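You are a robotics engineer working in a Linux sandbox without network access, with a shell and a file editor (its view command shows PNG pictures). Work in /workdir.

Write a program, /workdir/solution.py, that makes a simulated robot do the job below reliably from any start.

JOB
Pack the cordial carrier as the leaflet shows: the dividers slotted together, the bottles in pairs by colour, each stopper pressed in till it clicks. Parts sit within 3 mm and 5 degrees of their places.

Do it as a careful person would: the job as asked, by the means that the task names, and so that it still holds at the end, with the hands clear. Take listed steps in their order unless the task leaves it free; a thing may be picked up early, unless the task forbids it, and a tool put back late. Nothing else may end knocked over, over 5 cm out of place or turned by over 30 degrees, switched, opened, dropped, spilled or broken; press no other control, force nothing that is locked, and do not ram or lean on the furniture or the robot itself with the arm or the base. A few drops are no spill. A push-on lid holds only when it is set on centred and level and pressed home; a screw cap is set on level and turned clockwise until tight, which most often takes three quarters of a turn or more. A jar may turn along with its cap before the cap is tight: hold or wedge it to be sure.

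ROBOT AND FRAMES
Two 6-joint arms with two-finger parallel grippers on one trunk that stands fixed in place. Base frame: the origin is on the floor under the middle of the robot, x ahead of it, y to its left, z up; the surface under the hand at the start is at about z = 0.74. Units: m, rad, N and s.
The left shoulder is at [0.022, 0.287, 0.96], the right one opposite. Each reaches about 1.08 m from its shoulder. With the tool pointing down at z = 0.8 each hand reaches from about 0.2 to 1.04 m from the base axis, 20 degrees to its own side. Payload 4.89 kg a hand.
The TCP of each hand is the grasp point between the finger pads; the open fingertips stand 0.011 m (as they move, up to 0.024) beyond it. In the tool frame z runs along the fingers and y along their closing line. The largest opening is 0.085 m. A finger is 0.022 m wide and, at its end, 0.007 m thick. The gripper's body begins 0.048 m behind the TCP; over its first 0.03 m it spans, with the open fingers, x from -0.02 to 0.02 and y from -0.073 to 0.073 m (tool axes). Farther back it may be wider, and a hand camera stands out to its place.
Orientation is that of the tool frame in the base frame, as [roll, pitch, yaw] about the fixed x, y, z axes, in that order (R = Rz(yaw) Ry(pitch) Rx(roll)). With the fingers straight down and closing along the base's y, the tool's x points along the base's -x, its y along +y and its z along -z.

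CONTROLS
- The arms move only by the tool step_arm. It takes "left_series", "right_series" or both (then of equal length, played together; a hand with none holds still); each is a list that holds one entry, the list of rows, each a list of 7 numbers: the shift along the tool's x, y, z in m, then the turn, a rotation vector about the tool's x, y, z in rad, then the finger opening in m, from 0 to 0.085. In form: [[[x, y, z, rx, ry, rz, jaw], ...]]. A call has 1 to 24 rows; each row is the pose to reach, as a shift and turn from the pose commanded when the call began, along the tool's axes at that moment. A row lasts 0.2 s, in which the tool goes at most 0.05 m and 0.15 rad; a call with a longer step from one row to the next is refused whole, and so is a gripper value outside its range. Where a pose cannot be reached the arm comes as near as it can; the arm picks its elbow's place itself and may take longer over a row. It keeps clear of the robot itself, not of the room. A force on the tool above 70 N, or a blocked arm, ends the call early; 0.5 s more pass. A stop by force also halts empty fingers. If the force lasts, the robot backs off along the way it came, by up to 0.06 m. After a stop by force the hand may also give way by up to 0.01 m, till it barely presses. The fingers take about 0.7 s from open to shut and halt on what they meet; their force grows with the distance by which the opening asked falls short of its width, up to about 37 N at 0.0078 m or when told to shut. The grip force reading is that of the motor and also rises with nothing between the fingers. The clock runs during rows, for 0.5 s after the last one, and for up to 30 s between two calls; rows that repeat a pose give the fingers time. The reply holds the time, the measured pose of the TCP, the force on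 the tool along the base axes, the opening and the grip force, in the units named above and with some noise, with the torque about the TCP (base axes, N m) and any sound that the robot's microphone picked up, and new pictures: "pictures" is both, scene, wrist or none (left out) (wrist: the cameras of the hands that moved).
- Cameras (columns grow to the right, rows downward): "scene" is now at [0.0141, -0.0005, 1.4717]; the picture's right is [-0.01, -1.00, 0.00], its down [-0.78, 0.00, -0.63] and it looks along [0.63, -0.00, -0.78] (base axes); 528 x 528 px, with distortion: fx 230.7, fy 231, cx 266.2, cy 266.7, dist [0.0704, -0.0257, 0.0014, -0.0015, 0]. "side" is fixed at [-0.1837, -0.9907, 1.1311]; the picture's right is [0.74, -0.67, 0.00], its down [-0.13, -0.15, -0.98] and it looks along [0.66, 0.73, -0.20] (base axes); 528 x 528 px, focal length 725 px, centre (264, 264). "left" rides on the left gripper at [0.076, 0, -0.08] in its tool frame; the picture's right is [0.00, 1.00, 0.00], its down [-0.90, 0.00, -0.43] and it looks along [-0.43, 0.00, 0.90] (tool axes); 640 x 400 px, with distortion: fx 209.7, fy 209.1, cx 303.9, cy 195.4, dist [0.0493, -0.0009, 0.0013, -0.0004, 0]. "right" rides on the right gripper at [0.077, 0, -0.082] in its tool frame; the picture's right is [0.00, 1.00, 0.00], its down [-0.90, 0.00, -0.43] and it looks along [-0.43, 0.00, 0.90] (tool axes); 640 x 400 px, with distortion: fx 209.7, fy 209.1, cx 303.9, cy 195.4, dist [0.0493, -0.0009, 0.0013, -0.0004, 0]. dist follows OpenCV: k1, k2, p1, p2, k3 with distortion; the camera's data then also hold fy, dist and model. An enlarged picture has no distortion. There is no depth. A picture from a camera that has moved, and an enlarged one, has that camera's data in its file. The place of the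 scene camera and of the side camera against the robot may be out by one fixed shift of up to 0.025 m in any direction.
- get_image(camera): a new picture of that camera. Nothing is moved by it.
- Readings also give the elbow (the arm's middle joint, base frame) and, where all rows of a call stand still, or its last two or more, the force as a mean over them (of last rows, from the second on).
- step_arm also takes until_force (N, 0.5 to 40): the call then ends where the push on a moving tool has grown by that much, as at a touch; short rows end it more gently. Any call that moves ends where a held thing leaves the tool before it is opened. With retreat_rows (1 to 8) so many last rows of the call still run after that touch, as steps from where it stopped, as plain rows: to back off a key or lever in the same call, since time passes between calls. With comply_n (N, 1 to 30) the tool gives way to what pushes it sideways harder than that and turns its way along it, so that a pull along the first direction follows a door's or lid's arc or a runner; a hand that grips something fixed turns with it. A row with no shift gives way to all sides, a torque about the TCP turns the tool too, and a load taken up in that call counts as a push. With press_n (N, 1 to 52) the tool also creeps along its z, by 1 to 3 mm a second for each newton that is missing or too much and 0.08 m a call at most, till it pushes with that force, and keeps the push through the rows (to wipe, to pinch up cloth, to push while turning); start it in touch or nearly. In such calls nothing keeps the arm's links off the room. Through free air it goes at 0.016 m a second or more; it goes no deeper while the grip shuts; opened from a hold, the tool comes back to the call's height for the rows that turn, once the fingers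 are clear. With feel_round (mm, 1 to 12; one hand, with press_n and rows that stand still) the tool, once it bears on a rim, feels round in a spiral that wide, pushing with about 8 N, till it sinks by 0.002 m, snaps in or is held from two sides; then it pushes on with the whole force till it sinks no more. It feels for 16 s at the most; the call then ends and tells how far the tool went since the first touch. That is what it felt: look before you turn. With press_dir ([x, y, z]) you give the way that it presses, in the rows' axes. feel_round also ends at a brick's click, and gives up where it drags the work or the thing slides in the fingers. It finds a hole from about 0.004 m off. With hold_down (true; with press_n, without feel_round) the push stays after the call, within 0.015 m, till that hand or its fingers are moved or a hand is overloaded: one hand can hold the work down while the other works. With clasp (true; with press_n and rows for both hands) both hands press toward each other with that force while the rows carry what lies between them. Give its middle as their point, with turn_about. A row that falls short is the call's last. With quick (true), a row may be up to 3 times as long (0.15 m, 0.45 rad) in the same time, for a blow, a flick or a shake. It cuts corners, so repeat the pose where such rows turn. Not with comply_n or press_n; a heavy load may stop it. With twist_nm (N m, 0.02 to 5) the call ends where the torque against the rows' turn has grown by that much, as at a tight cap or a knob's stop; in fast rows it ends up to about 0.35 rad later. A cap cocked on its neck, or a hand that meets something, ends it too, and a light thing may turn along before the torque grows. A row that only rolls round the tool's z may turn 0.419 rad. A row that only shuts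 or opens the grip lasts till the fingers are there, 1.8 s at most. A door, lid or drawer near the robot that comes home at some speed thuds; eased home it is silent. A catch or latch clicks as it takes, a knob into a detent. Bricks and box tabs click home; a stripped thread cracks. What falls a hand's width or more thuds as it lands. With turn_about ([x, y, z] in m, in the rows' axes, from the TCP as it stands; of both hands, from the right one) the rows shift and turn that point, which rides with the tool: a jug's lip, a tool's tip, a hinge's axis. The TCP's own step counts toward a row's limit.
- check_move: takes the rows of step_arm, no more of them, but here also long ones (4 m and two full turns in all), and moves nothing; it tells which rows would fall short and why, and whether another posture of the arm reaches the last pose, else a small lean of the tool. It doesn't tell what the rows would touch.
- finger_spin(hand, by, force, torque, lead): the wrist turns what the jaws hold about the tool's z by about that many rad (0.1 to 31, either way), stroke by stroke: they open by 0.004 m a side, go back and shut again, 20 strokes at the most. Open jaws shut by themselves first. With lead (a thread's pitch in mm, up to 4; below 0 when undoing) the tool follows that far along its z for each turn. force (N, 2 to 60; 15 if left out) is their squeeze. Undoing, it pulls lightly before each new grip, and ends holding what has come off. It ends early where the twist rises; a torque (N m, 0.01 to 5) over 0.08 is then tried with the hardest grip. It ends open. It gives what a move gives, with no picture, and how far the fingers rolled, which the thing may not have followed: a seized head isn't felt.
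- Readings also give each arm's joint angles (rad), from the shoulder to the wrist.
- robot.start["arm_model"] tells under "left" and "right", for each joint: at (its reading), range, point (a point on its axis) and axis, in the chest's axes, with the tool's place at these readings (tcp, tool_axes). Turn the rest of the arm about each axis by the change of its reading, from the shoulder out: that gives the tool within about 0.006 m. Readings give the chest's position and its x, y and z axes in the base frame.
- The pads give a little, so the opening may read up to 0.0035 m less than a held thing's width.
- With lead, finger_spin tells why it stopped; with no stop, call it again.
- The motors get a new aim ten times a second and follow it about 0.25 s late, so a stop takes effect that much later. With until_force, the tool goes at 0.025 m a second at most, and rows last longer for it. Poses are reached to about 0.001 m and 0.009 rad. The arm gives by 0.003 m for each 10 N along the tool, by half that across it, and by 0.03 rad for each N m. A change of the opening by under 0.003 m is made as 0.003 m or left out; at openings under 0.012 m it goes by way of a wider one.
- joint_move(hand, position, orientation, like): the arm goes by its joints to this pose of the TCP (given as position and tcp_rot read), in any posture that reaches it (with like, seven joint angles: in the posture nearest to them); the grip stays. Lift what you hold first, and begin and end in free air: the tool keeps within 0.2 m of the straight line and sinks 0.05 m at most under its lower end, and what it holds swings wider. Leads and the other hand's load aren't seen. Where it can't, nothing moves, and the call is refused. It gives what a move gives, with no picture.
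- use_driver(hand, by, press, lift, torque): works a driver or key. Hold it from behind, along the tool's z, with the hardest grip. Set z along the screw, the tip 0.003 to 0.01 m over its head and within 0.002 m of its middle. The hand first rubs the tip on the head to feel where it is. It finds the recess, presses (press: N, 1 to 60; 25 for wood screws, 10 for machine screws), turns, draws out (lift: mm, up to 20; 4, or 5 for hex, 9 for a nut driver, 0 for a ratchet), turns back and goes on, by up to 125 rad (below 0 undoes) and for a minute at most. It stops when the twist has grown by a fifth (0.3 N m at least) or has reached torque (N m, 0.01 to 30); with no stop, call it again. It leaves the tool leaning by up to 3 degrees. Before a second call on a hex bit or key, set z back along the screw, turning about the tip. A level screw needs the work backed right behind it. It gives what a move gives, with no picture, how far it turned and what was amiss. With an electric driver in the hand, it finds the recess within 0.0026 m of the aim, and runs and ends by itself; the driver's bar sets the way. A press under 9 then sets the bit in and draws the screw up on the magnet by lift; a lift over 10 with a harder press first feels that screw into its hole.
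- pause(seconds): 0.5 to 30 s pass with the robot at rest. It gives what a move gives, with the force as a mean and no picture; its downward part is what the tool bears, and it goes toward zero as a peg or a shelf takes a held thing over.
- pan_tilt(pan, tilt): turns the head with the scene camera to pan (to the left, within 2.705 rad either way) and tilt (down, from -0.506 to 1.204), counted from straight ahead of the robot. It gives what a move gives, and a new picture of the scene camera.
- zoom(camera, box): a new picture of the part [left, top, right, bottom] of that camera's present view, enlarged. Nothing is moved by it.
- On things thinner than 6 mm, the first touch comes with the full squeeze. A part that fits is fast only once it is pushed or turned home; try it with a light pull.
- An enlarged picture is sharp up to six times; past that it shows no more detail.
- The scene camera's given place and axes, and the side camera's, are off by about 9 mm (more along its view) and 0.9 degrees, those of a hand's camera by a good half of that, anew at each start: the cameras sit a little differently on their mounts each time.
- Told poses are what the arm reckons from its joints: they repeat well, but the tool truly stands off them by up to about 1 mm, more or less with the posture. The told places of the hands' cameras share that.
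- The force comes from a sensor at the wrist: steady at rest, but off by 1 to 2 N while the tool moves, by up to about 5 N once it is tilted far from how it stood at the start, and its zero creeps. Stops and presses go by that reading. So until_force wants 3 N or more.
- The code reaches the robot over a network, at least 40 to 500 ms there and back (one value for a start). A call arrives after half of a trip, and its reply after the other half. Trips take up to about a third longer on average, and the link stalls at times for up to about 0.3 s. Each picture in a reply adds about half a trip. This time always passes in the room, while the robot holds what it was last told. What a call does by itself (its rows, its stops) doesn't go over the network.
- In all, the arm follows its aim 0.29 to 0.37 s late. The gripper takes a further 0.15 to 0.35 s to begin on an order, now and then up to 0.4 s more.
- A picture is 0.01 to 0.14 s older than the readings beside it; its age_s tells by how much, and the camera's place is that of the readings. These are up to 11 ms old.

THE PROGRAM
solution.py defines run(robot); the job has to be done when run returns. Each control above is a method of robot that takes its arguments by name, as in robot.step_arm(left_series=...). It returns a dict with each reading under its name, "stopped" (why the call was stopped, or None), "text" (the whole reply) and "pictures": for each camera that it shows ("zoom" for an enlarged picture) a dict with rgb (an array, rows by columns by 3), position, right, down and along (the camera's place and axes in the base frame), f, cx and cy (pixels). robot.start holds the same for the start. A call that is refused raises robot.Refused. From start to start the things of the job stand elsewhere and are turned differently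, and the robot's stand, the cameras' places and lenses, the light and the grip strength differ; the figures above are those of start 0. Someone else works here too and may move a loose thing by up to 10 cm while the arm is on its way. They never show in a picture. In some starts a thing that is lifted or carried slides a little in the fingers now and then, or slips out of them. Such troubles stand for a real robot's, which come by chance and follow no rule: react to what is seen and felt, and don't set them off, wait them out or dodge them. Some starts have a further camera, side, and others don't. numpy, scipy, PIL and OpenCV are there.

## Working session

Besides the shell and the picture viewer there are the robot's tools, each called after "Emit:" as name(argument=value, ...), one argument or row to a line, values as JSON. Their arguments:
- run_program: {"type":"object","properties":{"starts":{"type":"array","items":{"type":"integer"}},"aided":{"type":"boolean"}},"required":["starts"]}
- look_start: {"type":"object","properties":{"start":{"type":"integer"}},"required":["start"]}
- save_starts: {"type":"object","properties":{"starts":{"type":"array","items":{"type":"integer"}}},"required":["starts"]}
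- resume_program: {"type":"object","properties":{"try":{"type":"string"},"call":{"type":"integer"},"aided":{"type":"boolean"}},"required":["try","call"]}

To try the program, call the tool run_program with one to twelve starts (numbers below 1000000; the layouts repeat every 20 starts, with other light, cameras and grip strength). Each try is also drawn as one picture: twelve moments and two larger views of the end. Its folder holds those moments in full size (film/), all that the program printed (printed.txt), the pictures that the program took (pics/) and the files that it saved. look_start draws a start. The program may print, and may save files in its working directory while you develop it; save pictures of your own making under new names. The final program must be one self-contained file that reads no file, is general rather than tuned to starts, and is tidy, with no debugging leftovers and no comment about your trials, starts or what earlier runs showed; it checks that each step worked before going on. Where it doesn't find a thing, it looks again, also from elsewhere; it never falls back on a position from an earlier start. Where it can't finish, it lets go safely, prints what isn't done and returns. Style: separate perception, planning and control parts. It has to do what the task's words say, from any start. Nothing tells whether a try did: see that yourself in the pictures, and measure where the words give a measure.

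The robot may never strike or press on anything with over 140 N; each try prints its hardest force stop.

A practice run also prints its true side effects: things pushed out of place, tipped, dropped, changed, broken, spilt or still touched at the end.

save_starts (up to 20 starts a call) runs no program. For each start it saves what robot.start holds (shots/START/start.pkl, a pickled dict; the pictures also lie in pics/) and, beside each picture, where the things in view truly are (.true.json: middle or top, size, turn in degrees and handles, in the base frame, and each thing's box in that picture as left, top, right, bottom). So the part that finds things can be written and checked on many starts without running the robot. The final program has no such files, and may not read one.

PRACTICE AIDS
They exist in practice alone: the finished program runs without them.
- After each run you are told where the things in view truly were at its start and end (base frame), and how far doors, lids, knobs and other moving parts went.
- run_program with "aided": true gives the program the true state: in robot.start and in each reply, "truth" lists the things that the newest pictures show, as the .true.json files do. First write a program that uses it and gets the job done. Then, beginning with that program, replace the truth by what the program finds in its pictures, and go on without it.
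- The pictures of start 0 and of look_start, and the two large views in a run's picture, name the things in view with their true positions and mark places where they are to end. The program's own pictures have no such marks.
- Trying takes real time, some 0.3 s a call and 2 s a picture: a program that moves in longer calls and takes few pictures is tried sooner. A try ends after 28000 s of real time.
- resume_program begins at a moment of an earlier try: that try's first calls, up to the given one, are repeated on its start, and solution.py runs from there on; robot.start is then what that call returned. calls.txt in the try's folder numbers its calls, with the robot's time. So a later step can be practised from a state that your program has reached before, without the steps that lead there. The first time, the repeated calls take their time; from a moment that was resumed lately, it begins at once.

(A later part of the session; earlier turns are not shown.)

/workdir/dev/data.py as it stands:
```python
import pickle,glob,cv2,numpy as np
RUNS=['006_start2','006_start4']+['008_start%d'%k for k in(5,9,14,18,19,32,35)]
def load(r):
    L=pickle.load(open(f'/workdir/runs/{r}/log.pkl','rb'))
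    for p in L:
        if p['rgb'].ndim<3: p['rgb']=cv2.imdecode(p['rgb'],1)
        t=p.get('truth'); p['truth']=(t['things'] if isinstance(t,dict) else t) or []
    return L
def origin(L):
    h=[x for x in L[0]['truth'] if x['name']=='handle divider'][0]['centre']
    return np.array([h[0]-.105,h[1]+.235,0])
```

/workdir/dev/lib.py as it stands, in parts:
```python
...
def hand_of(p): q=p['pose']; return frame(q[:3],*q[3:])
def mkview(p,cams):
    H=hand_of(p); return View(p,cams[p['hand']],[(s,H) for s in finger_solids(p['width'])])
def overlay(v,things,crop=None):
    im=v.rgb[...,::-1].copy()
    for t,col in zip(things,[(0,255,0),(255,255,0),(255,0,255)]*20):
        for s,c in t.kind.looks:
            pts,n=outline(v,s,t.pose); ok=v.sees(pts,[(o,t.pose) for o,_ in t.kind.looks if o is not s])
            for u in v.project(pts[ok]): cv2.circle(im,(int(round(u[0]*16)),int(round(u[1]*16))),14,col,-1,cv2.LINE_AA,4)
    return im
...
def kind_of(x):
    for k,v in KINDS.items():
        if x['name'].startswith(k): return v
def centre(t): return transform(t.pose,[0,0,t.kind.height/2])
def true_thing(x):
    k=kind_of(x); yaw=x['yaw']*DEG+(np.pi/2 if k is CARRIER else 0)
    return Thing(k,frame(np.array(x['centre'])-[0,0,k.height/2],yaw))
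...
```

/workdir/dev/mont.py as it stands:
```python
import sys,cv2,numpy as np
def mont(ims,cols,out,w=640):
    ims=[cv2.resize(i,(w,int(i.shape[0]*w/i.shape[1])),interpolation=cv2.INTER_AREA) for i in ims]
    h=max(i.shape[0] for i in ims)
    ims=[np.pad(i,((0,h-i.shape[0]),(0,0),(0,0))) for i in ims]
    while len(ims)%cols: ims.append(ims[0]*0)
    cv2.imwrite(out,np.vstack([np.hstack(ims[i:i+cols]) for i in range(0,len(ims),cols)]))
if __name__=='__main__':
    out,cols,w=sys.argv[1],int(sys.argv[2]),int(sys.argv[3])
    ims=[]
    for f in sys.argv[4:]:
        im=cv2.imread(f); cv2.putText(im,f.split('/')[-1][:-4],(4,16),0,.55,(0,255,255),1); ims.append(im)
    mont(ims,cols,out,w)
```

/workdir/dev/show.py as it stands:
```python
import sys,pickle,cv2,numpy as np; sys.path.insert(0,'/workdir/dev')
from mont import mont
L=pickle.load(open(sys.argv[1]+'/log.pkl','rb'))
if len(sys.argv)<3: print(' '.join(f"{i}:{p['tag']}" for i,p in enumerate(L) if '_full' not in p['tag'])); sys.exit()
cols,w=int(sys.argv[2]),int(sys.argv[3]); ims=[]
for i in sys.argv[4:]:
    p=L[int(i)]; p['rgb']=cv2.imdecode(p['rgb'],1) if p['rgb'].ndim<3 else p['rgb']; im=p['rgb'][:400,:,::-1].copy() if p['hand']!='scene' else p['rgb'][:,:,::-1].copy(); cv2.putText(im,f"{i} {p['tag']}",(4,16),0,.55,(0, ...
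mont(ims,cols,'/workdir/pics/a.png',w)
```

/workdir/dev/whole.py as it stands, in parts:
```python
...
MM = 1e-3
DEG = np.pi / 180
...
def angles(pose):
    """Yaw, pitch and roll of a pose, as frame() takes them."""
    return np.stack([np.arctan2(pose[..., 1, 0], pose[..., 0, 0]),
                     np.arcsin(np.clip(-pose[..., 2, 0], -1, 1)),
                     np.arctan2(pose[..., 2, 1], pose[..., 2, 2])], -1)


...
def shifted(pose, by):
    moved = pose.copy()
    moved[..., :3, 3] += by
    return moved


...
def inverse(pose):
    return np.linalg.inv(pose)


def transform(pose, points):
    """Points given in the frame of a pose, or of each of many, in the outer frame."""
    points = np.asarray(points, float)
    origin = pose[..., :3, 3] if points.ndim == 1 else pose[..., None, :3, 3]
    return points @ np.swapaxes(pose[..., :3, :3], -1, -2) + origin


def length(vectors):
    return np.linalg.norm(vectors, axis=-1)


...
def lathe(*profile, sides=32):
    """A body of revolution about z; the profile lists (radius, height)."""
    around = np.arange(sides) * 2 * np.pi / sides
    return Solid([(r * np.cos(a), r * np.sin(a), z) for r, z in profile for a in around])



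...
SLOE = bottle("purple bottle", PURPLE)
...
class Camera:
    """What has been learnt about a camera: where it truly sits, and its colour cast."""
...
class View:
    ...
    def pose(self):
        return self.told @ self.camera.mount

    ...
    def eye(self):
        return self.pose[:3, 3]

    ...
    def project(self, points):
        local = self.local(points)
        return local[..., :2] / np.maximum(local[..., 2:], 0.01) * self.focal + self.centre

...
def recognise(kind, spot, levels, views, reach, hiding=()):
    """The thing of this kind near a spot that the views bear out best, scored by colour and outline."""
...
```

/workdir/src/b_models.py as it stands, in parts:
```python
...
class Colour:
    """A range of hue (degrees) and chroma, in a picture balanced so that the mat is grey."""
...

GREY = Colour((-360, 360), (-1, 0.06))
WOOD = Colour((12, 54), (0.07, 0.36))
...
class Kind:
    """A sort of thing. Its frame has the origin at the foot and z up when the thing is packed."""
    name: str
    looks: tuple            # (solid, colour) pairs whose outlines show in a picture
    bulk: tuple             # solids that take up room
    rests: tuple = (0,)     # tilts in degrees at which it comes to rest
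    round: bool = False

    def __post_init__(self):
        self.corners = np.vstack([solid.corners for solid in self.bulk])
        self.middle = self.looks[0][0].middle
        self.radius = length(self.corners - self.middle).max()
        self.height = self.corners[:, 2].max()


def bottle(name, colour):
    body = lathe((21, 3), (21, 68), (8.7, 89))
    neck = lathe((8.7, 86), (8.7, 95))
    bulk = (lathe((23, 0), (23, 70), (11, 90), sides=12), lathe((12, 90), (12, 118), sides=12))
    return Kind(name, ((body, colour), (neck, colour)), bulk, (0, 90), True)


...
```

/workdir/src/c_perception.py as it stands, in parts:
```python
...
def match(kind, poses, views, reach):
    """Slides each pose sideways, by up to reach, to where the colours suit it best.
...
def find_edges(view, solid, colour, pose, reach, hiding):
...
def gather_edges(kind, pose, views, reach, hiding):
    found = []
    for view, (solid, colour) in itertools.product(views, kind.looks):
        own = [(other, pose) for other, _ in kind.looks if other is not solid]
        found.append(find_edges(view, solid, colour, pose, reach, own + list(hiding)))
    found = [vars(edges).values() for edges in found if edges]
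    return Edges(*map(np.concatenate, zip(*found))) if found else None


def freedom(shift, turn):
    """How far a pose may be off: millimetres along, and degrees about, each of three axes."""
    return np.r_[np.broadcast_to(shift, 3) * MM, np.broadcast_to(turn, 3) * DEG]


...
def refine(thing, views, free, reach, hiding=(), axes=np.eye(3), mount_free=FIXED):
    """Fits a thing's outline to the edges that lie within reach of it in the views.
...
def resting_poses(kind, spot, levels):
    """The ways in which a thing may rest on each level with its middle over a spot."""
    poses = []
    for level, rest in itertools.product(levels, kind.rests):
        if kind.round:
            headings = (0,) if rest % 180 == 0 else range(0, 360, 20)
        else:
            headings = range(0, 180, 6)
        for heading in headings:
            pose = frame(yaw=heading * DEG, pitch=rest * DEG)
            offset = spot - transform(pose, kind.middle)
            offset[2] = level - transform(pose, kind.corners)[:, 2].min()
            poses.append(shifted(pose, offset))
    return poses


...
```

View /workdir/pics/a.png

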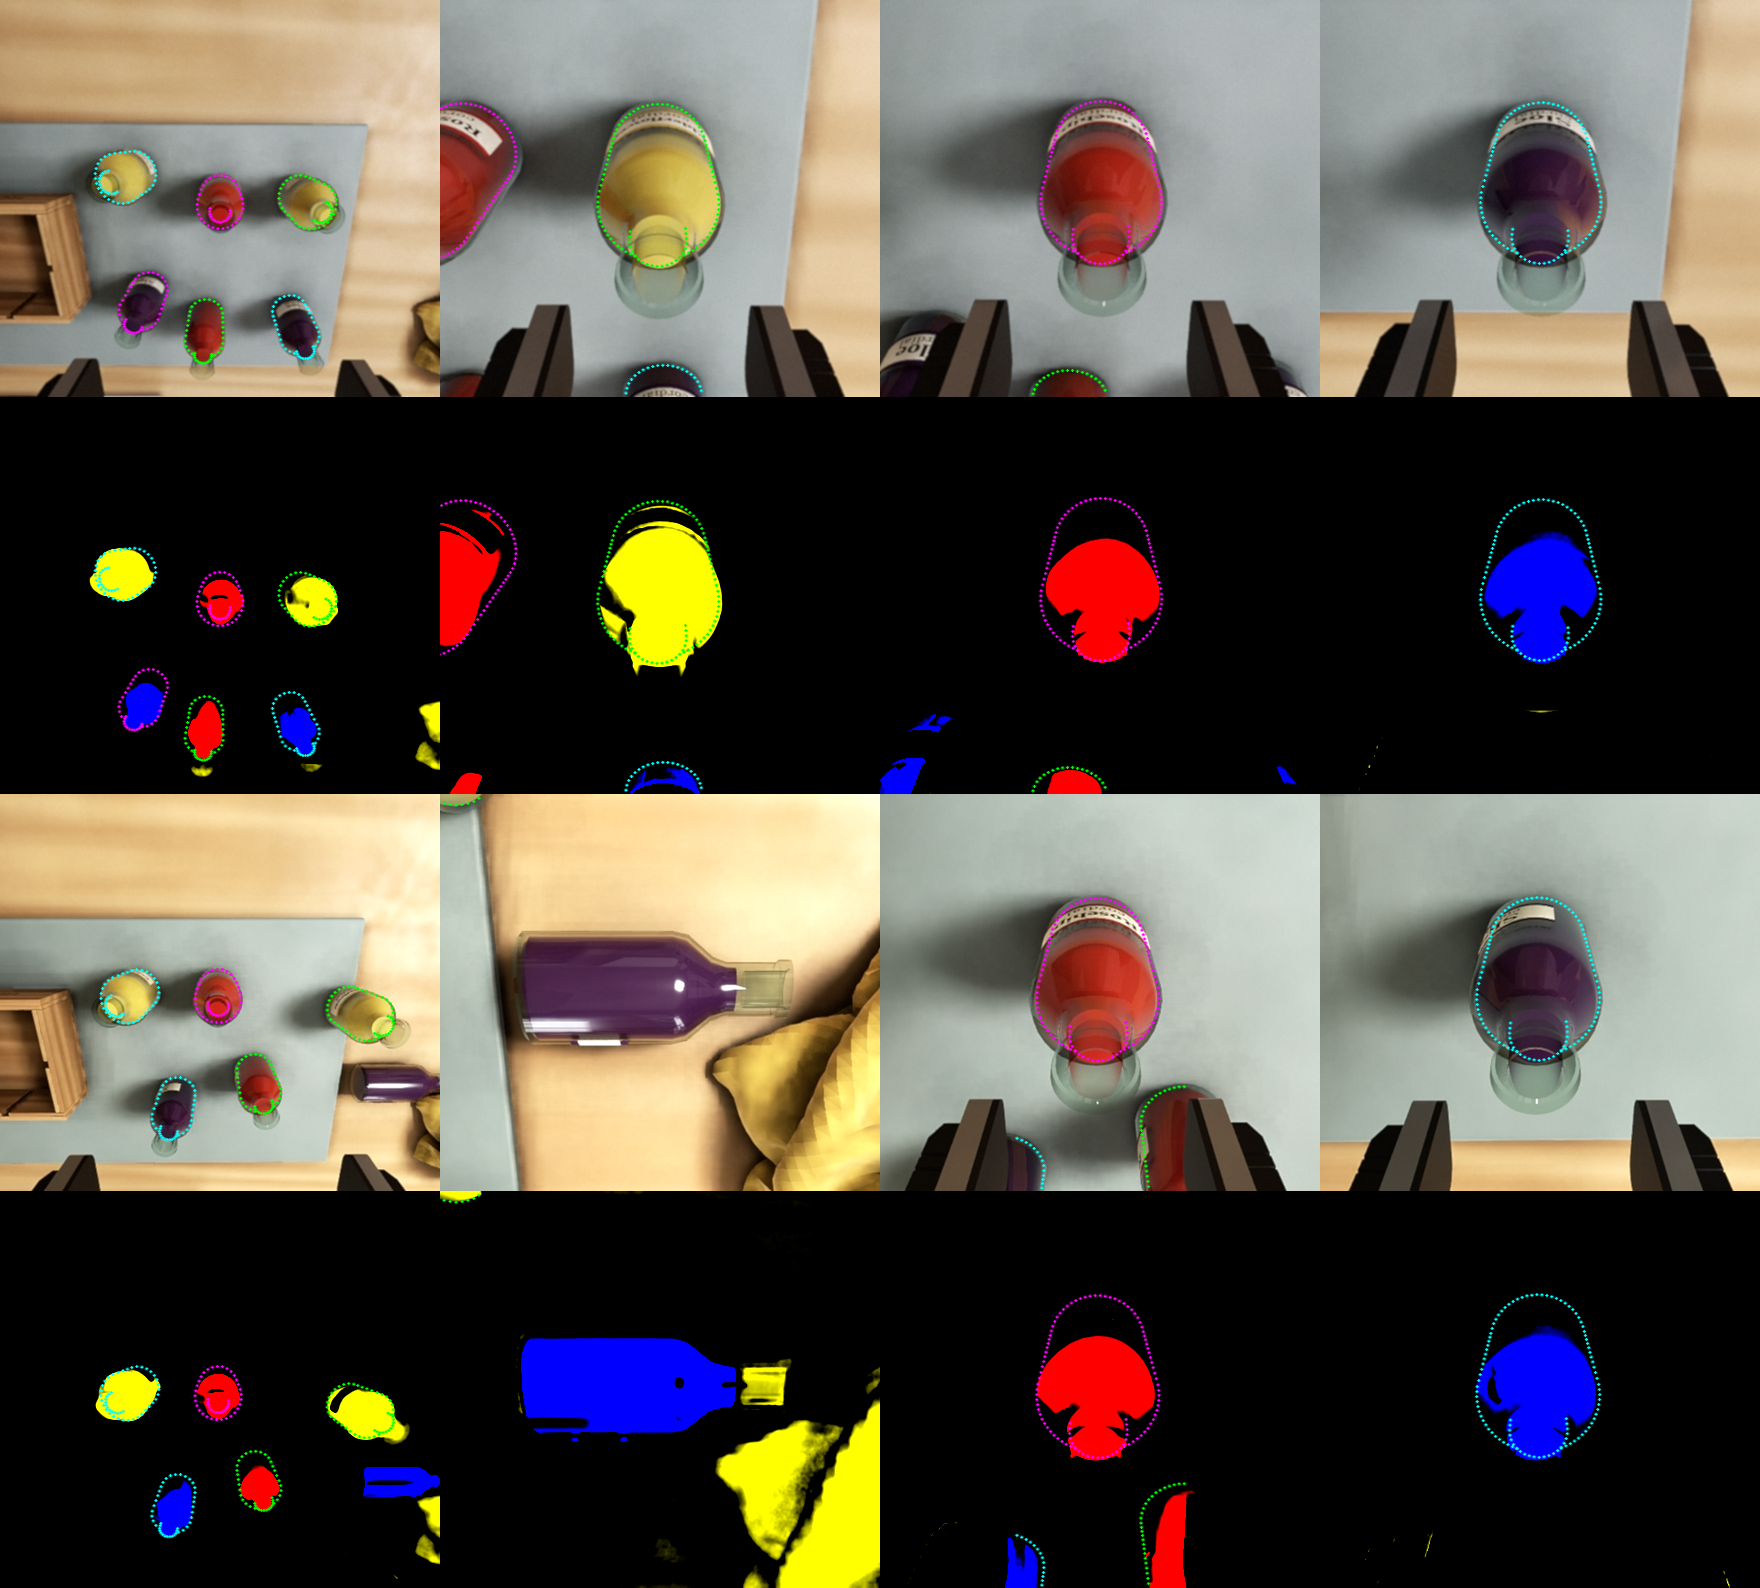

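```bash
cd /workdir/dev && cat > t4.py <<'E'
from lib import *
import pickle
from x_vis import grid as G
C=pickle.load(open('cams.pkl','rb')); ims=[]
r='006_start4'; L=load(r); cams={h:Camera(*C[r][h]) for h in('left','right')}
p=[q for q in L if q['tag']=='lying_a'][0]; v=mkview(p,cams); x=[x for x in p['truth'] if x['tilt']>80][0]
t=recognise(SLOE,np.array(x['centre'])-[0,.02,0],[.74],[v],.03); print(t.score,centre(t),x['centre'],t.pose[:3,2])
res=1e-4; a,b=np.meshgrid(np.arange(1400)*res-.07,np.arange(600)*res-.03)
ax=t.pose[:3,2]; side=np.cross([0,0,1],ax)
P=transform(t.pose,[0,0,.06])+a[...,None]*ax+b[...,None]*side
im=cv2.remap(v.rgb,v.project(P).astype(np.float32),None,cv2.INTER_CUBIC)
top=G(im,res)[...,::-1]
row=[]
for r,i in(('008_start5',50),('008_start5',56),('006_start4',62),('008_start35',59)):
    L=load(r); cams={h:Camera(*C[r][h]) for h in('left','right')}; p=L[i]; v=mkview(p,cams)
    x=min([x for x in p['truth'] if 'gift' in x['name']],key=lambda x:length(np.array(x['centre'])[:2]-v.eye[:2]))
    res=1.6e-4; a,b=np.meshgrid(np.arange(350)*res-.028,np.arange(350)*res-.028)
    P=np.array([*x['centre'][:2],.854])+np.dstack([b,a,0*a]); im=cv2.remap(v.rgb,v.project(P).astype(np.float32),None,cv2.INTER_CUBIC)
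    im=(255*(im/255.)**.6).astype(np.uint8); row.append(im[...,::-1]); print(p['tag'],x['name'],v.eye-x['centre'])
cv2.imwrite('../pics/a.png',np.vstack([top,np.hstack(row)]))
E
python t4.py
```

```text
Traceback (most recent call last):
  File "/workdir/dev/t4.py", line 6, in <module>
    p=[q for q in L if q['tag']=='lying_a'][0]; v=mkview(p,cams); x=[x for x in p['truth'] if x['tilt']>80][0]
                                                                                              ~^^^^^^^^
KeyError: 'tilt'
```

View /workdir/pics/a.png

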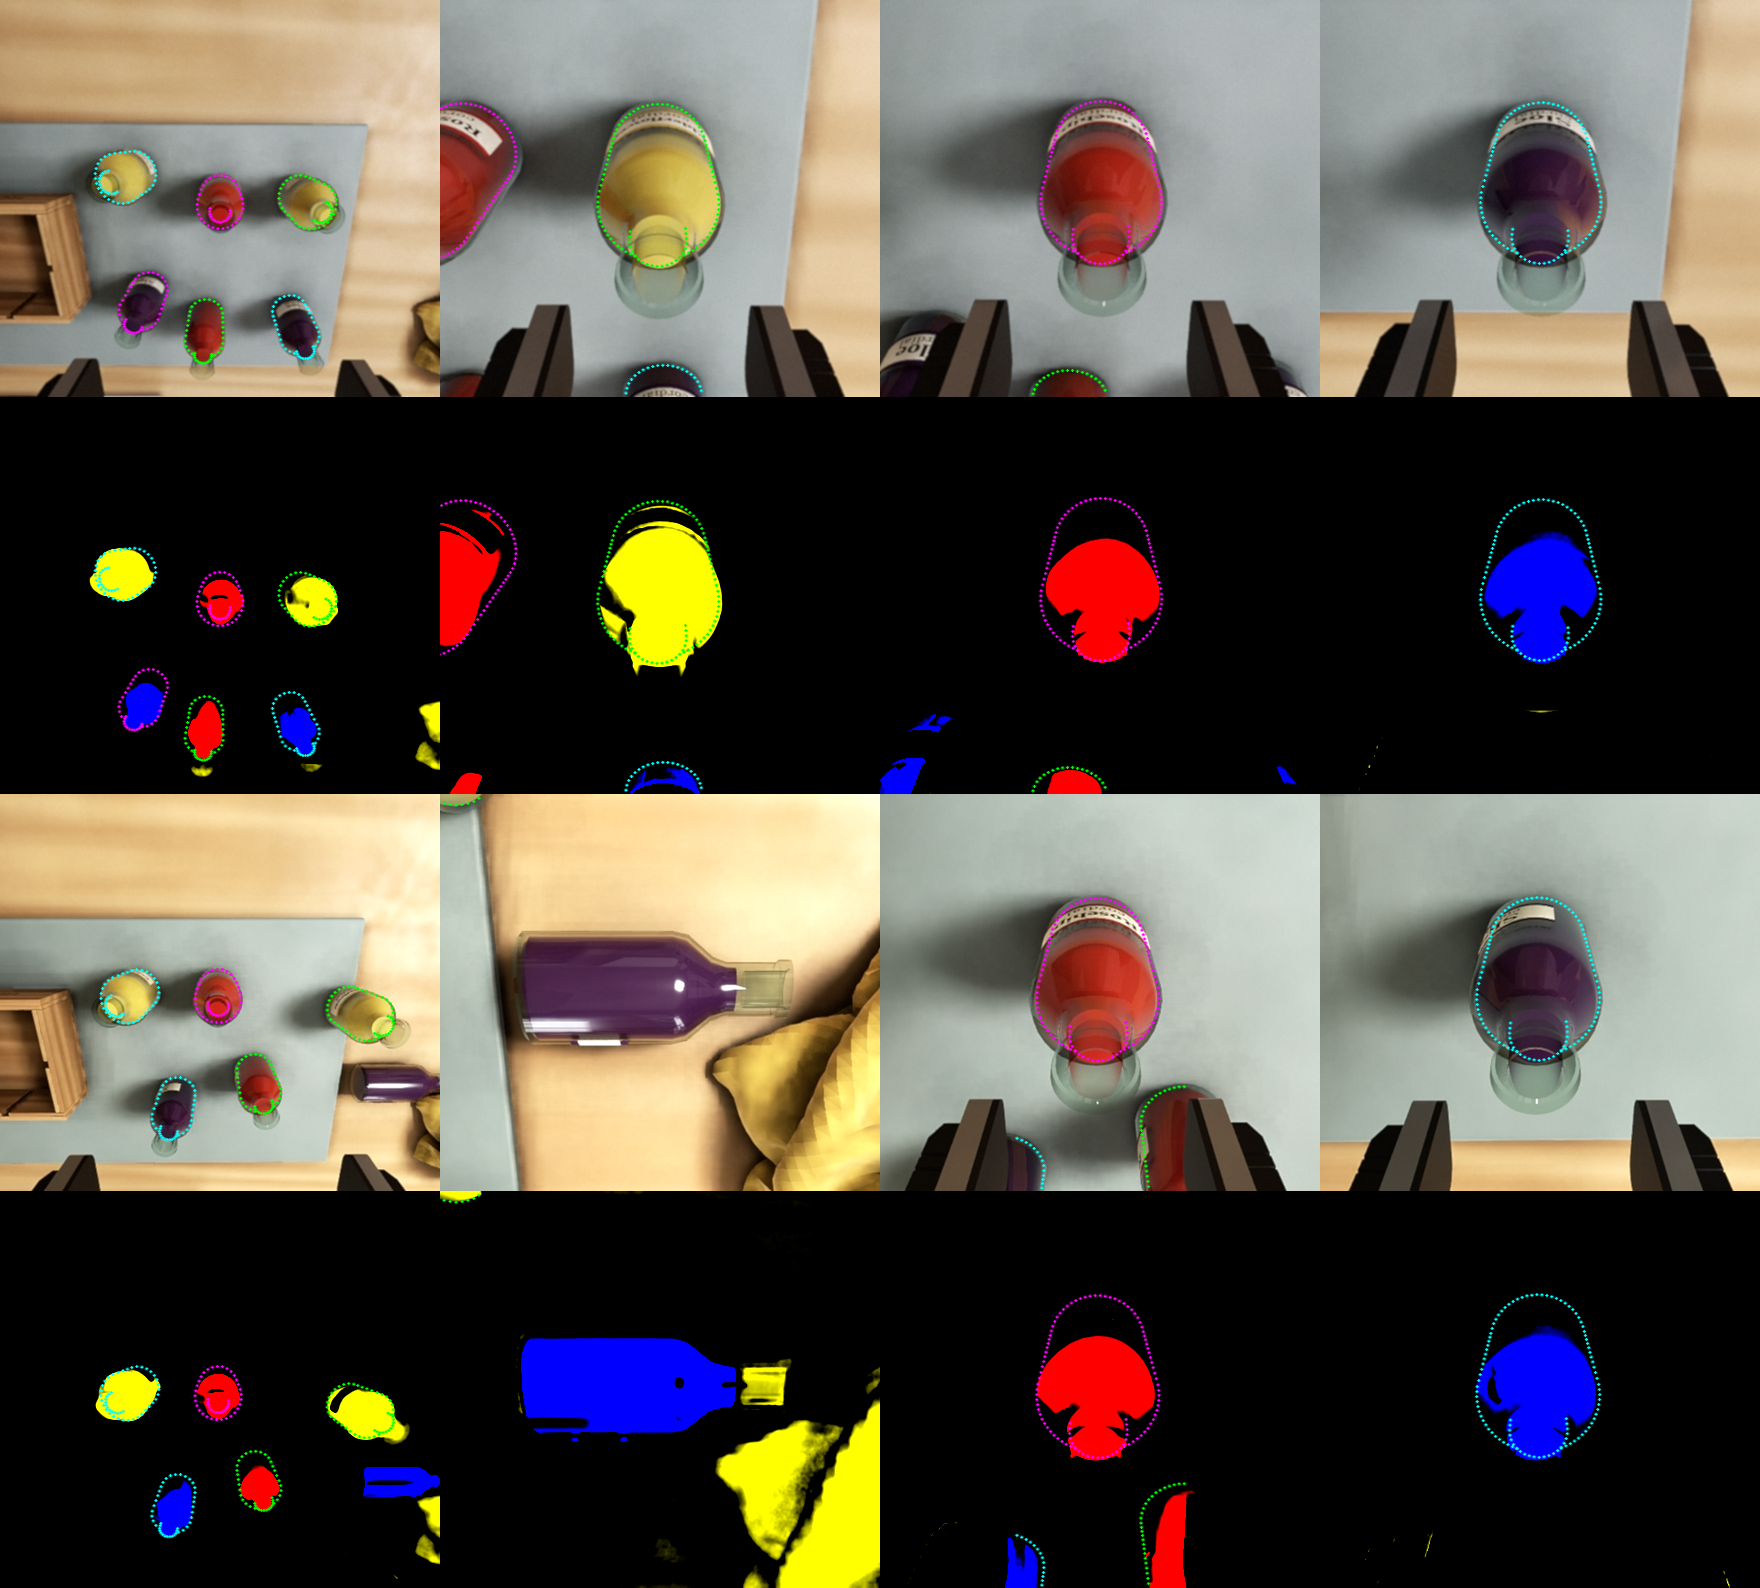

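```bash
cd /workdir/dev && sed -i "s/x=\[x for x in p\['truth'\] if x\['tilt'\]>80\]\[0\]/print([x for x in p['truth'] if 'tilt' not in x]); x=[x for x in p['truth'] if x.get('tilt',0)>80][0]/" t4.py && python t4.py
```

```text
[{'name': 'yellow t-shirt', 'centre': [0.728, 0.509, 0.773], 'corners': [[0.705, 0.408, 0.748], [0.817, 0.495, 0.787], [0.722, 0.621, 0.749], [0.622, 0.542, 0.742]], 'top_z': 0.854, 'own_corners': [[0.713, 0.465, 0.741], [0.709, 0.52, 0.741], [0.709, 0.608, 0.741], [0.78, 0.463, 0.741]], 'lies_open': 0.19, 'neck': [0.73, 0.538, 0.797]}]
0.26604816 [0.67 0.38 0.76] [0.667, 0.38, 0.763] [0.15 0.99 0.  ]
mouth sloe gift bottle [ 0.   -0.01  0.26]
mouth rosehip gift bottle [ 0.   -0.01  0.26]
mouth elderflower gift bottle [-0.    0.01  0.26]
mouth sloe gift bottle [-0.01  0.01  0.23]
```

View /workdir/pics/a.png

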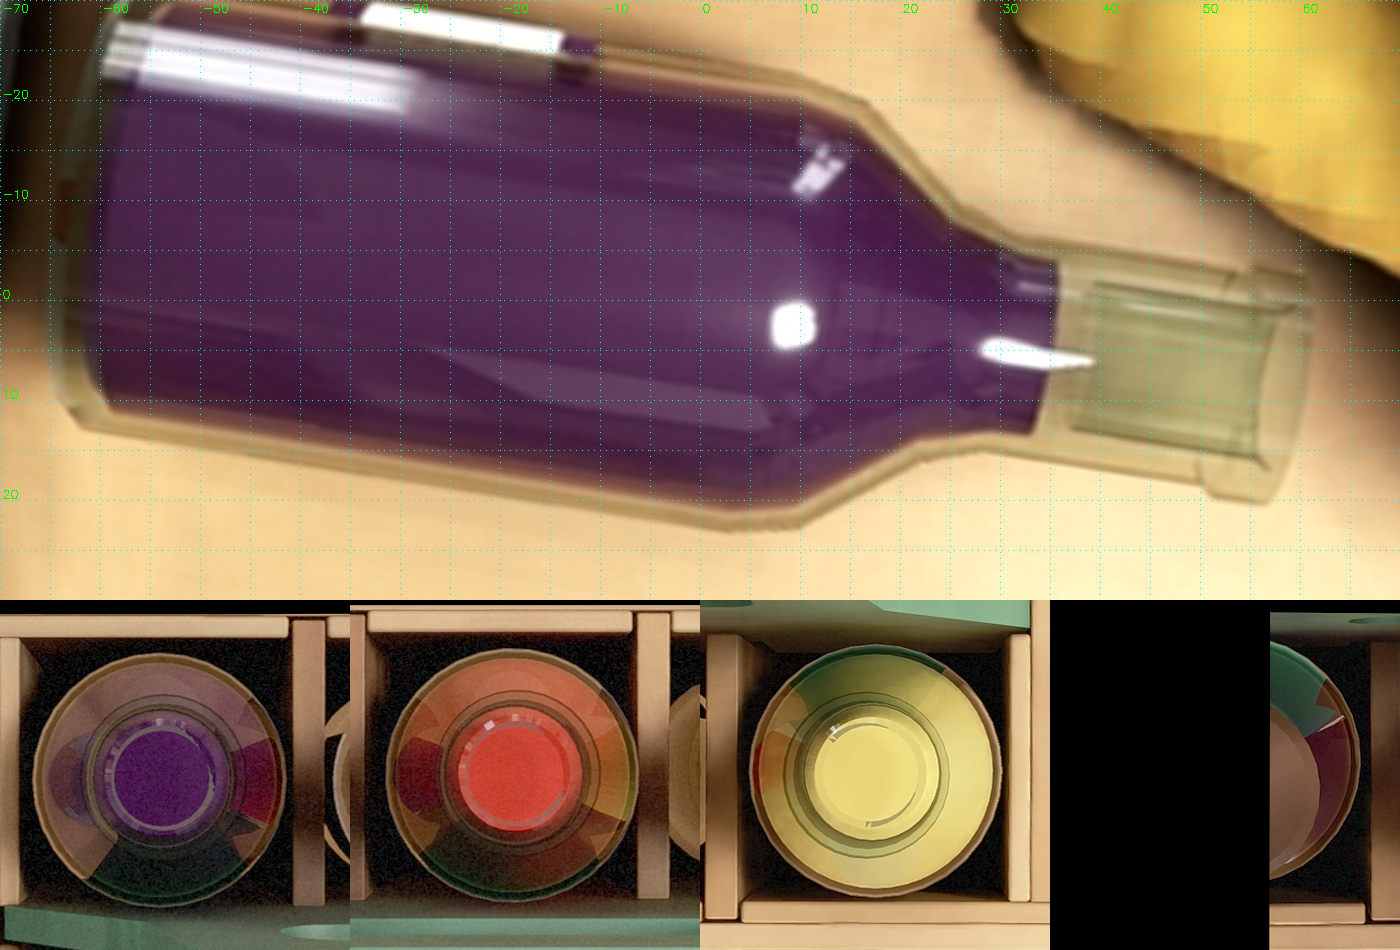

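```bash
cd /workdir && python - <<'E'
import re
s=open('src/b_models.py').read()
s=s.replace('''    looks: tuple            # (solid, colour) pairs whose outlines show in a picture
    bulk: tuple             # solids that take up room
    rests: tuple = (0,)     # tilts in degrees at which it comes to rest
    round: bool = False
''','''    looks: tuple            # (solid, colour) pairs whose outlines show in a picture
    bulk: tuple             # solids that take up room
    rests: tuple = (0,)     # tilts in degrees at which it comes to rest
    round: bool = False
    glass: tuple = ()       # solids that show by their outlines alone
''')
s=s.replace('''    body = lathe((21, 3), (21, 68), (8.7, 89))
    neck = lathe((8.7, 86), (8.7, 95))
    bulk = (lathe((23, 0), (23, 70), (11, 90), sides=12), lathe((12, 90), (12, 118), sides=12))
    return Kind(name, ((body, colour), (neck, colour)), bulk, (0, 90), True)
''','''    cordial = (lathe((21, 3.5), (21, 67), (19.7, 73.5), (10.7, 86)), lathe((8.7, 86), (8.7, 95)))
    glass = (lathe((21, 0), (23, 2.5), (23, 67.5), (21.7, 74), (12.5, 87)),
             lathe((10.5, 93), (10.5, 111)), lathe((11.8, 112), (11.8, 117), (11, 118)))
    bulk = (lathe((23, 0), (23, 72), (12, 88), sides=12), lathe((12, 88), (12, 118), sides=12))
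    return Kind(name, tuple((solid, colour) for solid in cordial), bulk, (0, 90), True, glass)
''')
s=s.replace('''GREY = Colour''','''ANY = Colour((-360, 360), (-1, 9))
GREY = Colour''')
open('src/b_models.py','w').write(s)
s=open('src/c_perception.py').read()
s=s.replace('''    for view, (solid, colour) in itertools.product(views, kind.looks):
        own = [(other, pose) for other, _ in kind.looks if other is not solid]
        found.append(find_edges(view, solid, colour, pose, reach, own + list(hiding)))
''','''    looks = kind.looks
    if kind.glass:
        looks = [(solid, ANY) for solid in (*kind.glass, *(solid for solid, _ in looks))]
    for view, (solid, colour) in itertools.product(views, looks):
        own = [(other, pose) for other, _ in kind.looks if other is not solid]
        found.append(find_edges(view, solid, colour, pose, reach, own + list(hiding)))
''')
s=s.replace("else range(0, 360, 20)","else range(0, 360, 20 if kind.radius < 0.03 else 10)")
open('src/c_perception.py','w').write(s)
s=open('dev/lib.py').read()
s=s.replace("for s,c in t.kind.looks:","for s in [s for s,c in t.kind.looks]+list(t.kind.glass):")
open('dev/lib.py','w').write(s)
E
cat > dev/t5.py <<'E'
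from lib import *
import pickle,collections
C=pickle.load(open('cams.pkl','rb')); ims=[]; rng=np.random.default_rng(0); R=collections.defaultdict(list)
def hide(T,x): return [s for y in T if y is not x and kind_of(y) and y.get('tilt',9)<3 and 'gift' not in y['name'] for s in true_thing(y).solids]
for r in RUNS:
    L=load(r); cams={h:Camera(*C[r][h]) for h in('left','right')}
    for i,p in enumerate(L):
        tag=p['tag']
        if not(tag.endswith(('_pre','_held')) or tag=='mouth'): continue
        v=mkview(p,cams); H=hand_of(p); name=tag.split('_')[0] if tag!='mouth' else 'gift'
        c=[x for x in p['truth'] if name in x['name'] and x.get('tilt',99)<10]
        if not c: continue
        ref=v.eye if tag=='mouth' else H[:3,3]
        x=min(c,key=lambda x:length(np.array(x['centre'])[:2]-ref[:2])); t0=true_thing(x)
        if length(np.array(x['centre'])[:2]-ref[:2])>.02 or ('held' in tag and p['width']<.003): continue
        E=[];S=[]
        for k in range(4):
            if 'held' in tag:
                t=replace(t0,pose=shifted(t0.pose,H[:3,:3]@(rng.normal(size=3)*[1,.3,2]*MM))); t=refine(t,[v],freedom((2,1,5),(.5,2,1)),5*MM,hide(p['truth'],x),H[:3,:3])
            else:
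                t=replace(t0,pose=shifted(t0.pose,rng.normal(size=3)*[1.5,1.5,0]*MM)); t=refine(t,[v],freedom((3,3,0),(0,0,2)),5*MM,hide(p['truth'],x))
            E.append(np.r_[H[:3,:3].T@(centre(t)-x['centre'])*1000,angles(inverse(H)@t.pose@inverse(t0.pose)@H)[1]/DEG]); S.append(t.score)
        E=np.array(E); key=('bottle' if name in('elder','rose','sloe') else name)+tag[tag.find('_'):]
        R[key].append(np.r_[E.mean(0),np.ptp(E[:,:3],axis=0).max(),min(S),match(t.kind,[t.pose],[v],0)[0].score,RUNS.index(r),i])
        if len(sys.argv)>1 and key==sys.argv[1]: ims.append(overlay(v,[t])); cv2.putText(ims[-1],f'{r} {i} {E[-1].round(1)} {S[-1]:.2f}',(4,16),0,.55,(0,255,255),1)
for k,a in R.items():
    a=np.array(a); D=a[:,:4].copy()
    for j in range(9):
        m=a[:,7]==j
        if m.any(): D[m]-=np.median(D[m],0)
    print(f'{k:12}',len(a),'mean',a[:,:4].mean(0),'sd',a[:,:4].std(0),'sd in run',D.std(0),'spread',np.percentile(a[:,4],[50,90,100]),'edge',np.percentile(a[:,5],[0,10,50]),'fill',np.percentile(a[:,6],[0,10,50]))
if ims: mont([ims[j] for j in np.linspace(0,len(ims)-1,9).astype(int)],3,'../pics/a.png',640)
E
cd dev && python t5.py bottle_held
```

```text
short_pre    18 mean [-0.2  -0.28 -0.   -0.  ] sd [0.81 0.79 0.   0.  ] sd in run [0.11 0.09 0.   0.  ] spread [0.04 0.07 0.1 ] edge [0.91 0.92 0.94] fill [0.84 0.85 0.92]
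short_held   18 mean [-0.05  0.24 -1.13 -0.07] sd [0.57 0.63 1.49 0.33] sd in run [0.26 0.17 1.08 0.16] spread [2.54 4.42 7.84] edge [0.64 0.79 0.86] fill [-0.25 -0.22 -0.16]
handle_pre   9 mean [-0.53  0.23  0.    0.  ] sd [0.79 0.69 0.   0.  ] sd in run [0. 0. 0. 0.] spread [0.18 0.74 2.19] edge [0.76 0.81 0.9 ] fill [0.64 0.64 0.68]
handle_held  9 mean [-0.31  0.03  1.77 -0.46] sd [0.7  0.71 2.83 0.52] sd in run [0. 0. 0. 0.] spread [2.77 6.02 6.53] edge [0.39 0.64 0.78] fill [0.48 0.48 0.5 ]
bottle_pre   37 mean [ 0.42 -0.11  0.    0.  ] sd [0.59 0.96 0.   0.  ] sd in run [0.5  0.31 0.   0.  ] spread [0.14 2.58 7.48] edge [0.   0.5  0.59] fill [0.   0.57 0.63]
bottle_held  35 mean [ 0.13 -0.14 -0.05  0.11] sd [0.86 0.92 1.28 0.65] sd in run [0.7  0.3  1.27 0.57] spread [2.9  5.32 7.45] edge [0.44 0.56 0.62] fill [0.43 0.49 0.68]
cork_pre     20 mean [-0.75 -0.38 -0.   -0.  ] sd [0.87 0.86 0.02 0.  ] sd in run [0.13 0.12 0.   0.  ] spread [0.01 0.01 0.02] edge [0.66 0.71 0.82] fill [0.74 0.77 0.86]
gifth        19 mean [-0.16 -0.22  0.    0.  ] sd [0.58 0.86 0.   0.  ] sd in run [0.42 0.32 0.   0.  ] spread [0.04 2.34 7.19] edge [0.53 0.76 0.95] fill [0.   0.31 0.63]
cork_held    20 mean [ 0.65 -0.13 -1.3   0.18] sd [0.86 0.79 0.77 0.28] sd in run [0.38 0.26 0.47 0.23] spread [0.11 3.5  6.54] edge [0.75 0.76 0.81] fill [0.53 0.62 0.77]
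```

View /workdir/pics/a.png

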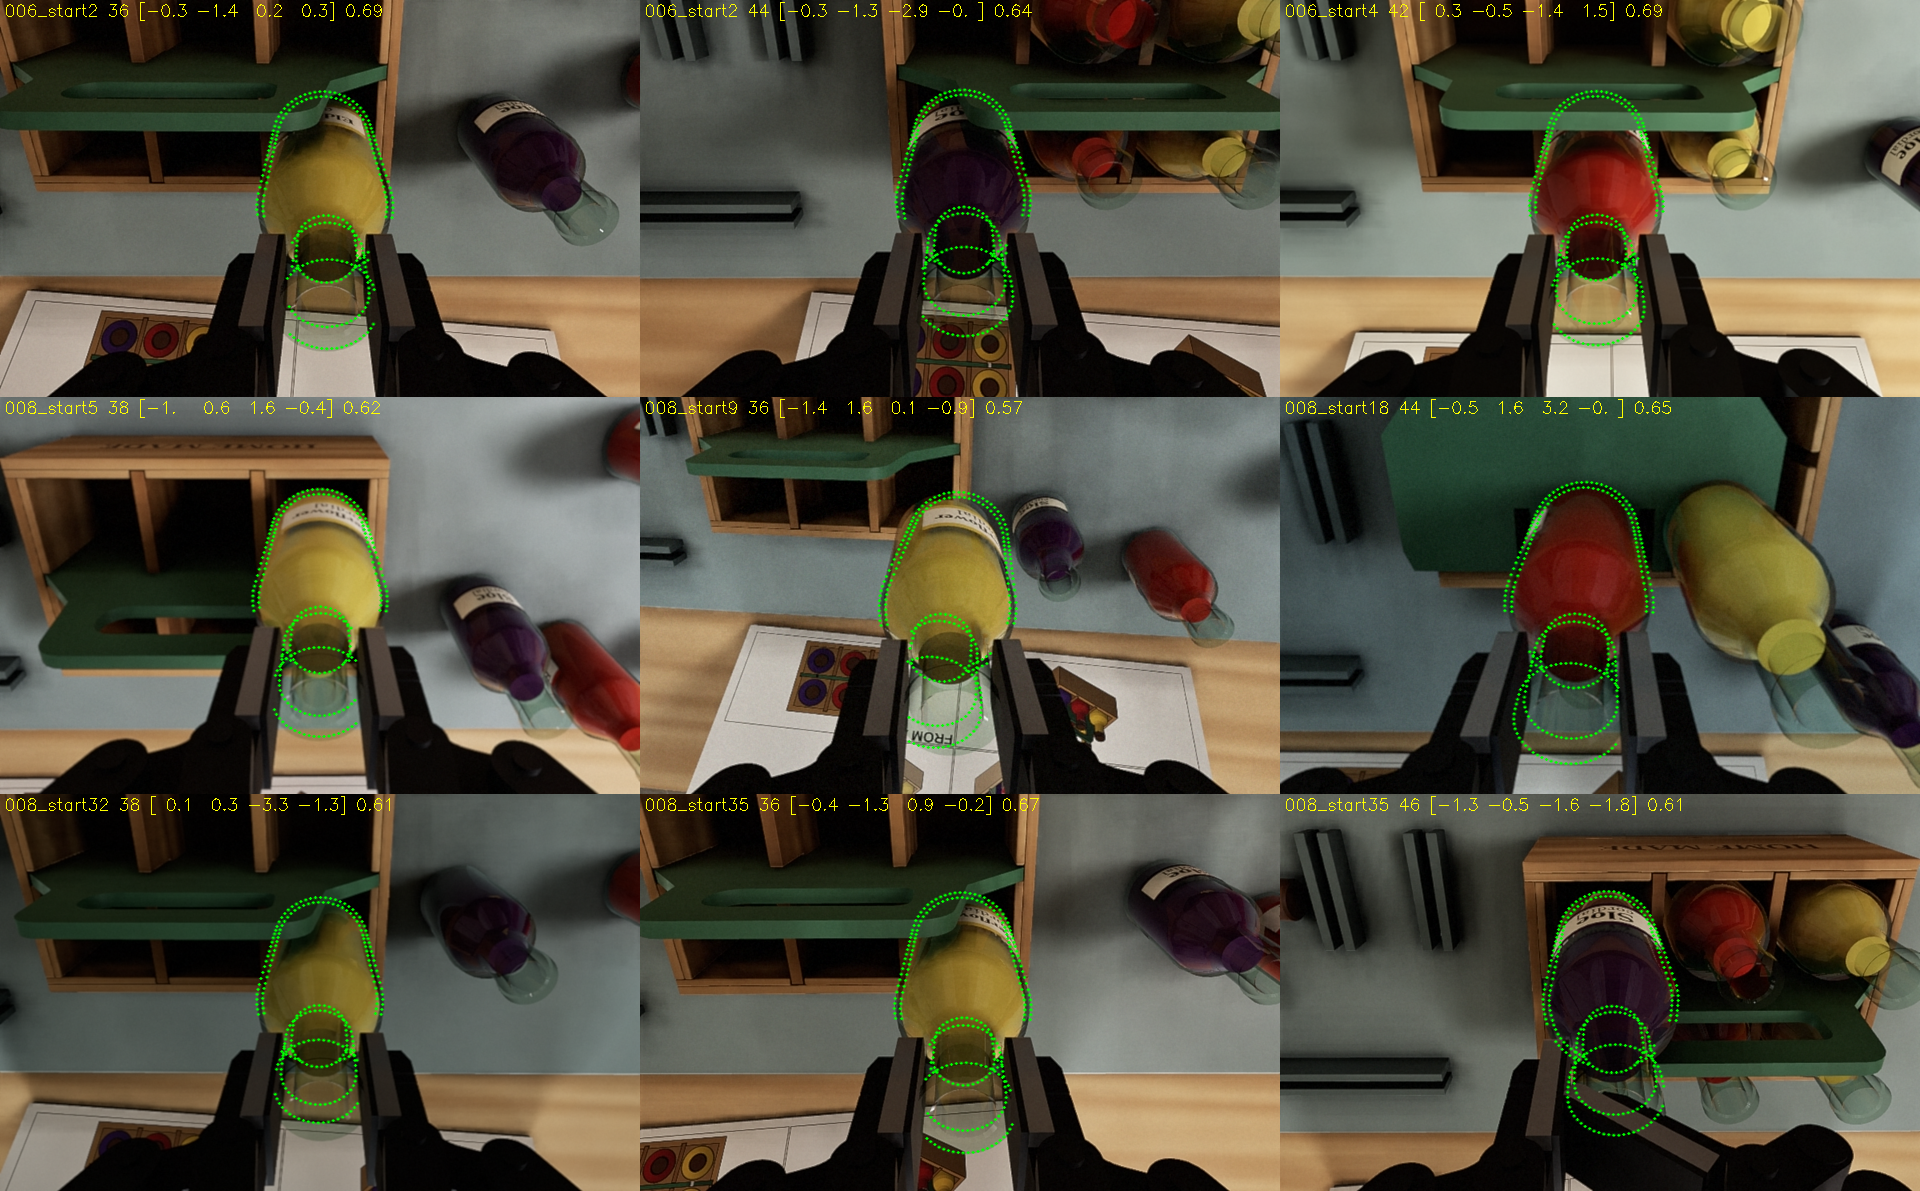

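```bash
cd /workdir && cat runs/008_start35/log.txt | cut -c1-220 | head -30; python - <<'E'
import sys; sys.path.insert(0,'dev')
from lib import *
L=load('008_start35')
for i in (43,44,45,46):
    p=L[i]; print(i,p['tag'],p['time'],(p['pose'][:3]*1000).round(),p['width'],[(x['centre'],x['tilt']) for x in p['truth'] if 'sloe' in x['name']])
E
python dev/show.py runs/008_start35 3 640 44 45 46; grep -n -A12 "^1[0-9][0-9] " runs/008_start35/calls.txt | head -0
```

```text
SLID short [-0.3  0.3 -7. ] 0
   short 2 [0.4, 1.9, 0.1, 1.6, 3.0, 1.6] -> [-0.1  1.9 54.5] [0.7, -1.4, 2.6] [0.21, 0.09, 0.04]
   short 3 [-0.2, -1.1, 0.1, 1.6, 3.0, 1.6] -> [-0.1 -0.8  0. ] [1.9, -1.0, 6.9] [0.07, 0.17, 0.02]
   short 3 [1.1, 2.3, 0.9, 1.6, 0.0, 1.6] -> [ 1.   2.2 59.7] [0.1, -0.2, 1.2] [0.05, 0.04, 0.01]
   short 3 [0.0, -0.8, 0.6, 3.6, -5.0, 1.6] -> [ 1.1 -1.1  0.1] [-0.1, -0.8, 6.7] [0.03, 0.23, 0.02]
   handle 1 [-1.9, 0.4, -0.4, 3.8, -3.0, -1.6] -> [-1.5  0.9 54.9] [0.1, -0.6, 1.6] [0.05, -0.06, 0.01]
   handle 0 [0.5, 0.0, -0.0, 3.8, -3.0, -1.6] -> [1.1 0.2 0. ] [0.0, -0.7, 1.8] [0.02, -0.02, 0.02]
SLID elder [-0.3  0.7 -1.9] 1
SLID sloe [ 1.7 -0.4  0.9] 1
SLID sloe [ 0.6  2.8 -0.3] 0
SLID cork [-0.1 -0.2 -2.2] 1
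  cork [-0.5 -0.   0.9] [] [ 0.5  0.2 -0.4] [-3.8, -2.0, 21.2] ['heard: snap'] False
  cork [ 0.6 -0.1  1.5] [] [1.1 0.1 0.9] [-1.6, -1.4, 21.7] [] False
  cork [0.6 0.  1.1] [] [ 0.3  0.1 -0.6] [-0.9, -2.8, 20.2] ['heard: snap'] False
  cork [ 0.6 -0.2  1.1] [] [0.7 0.1 0.6] [-0.4, -2.3, 21.7] [] False
43 sloe_pre 299.4 [796. 330. 918.] 0.04 [([0.797, 0.329, 0.81], 0), ([0.8, 0.185, 0.81], 0)]
44 sloe_held 309.5 [ 794.  -41. 1030.] 0.0239 [([0.796, -0.041, 0.969], 1), ([0.8, 0.185, 0.81], 0)]
45 sloe_pre 323.2 [ 794.  -49. 1021.] 0.04 [([0.796, -0.051, 0.818], 0), ([0.8, 0.185, 0.81], 0)]
46 sloe_held 344.5 [743. -51. 950.] 0.0291 [([0.796, -0.051, 0.818], 0), ([0.743, -0.048, 0.887], 0)]
```

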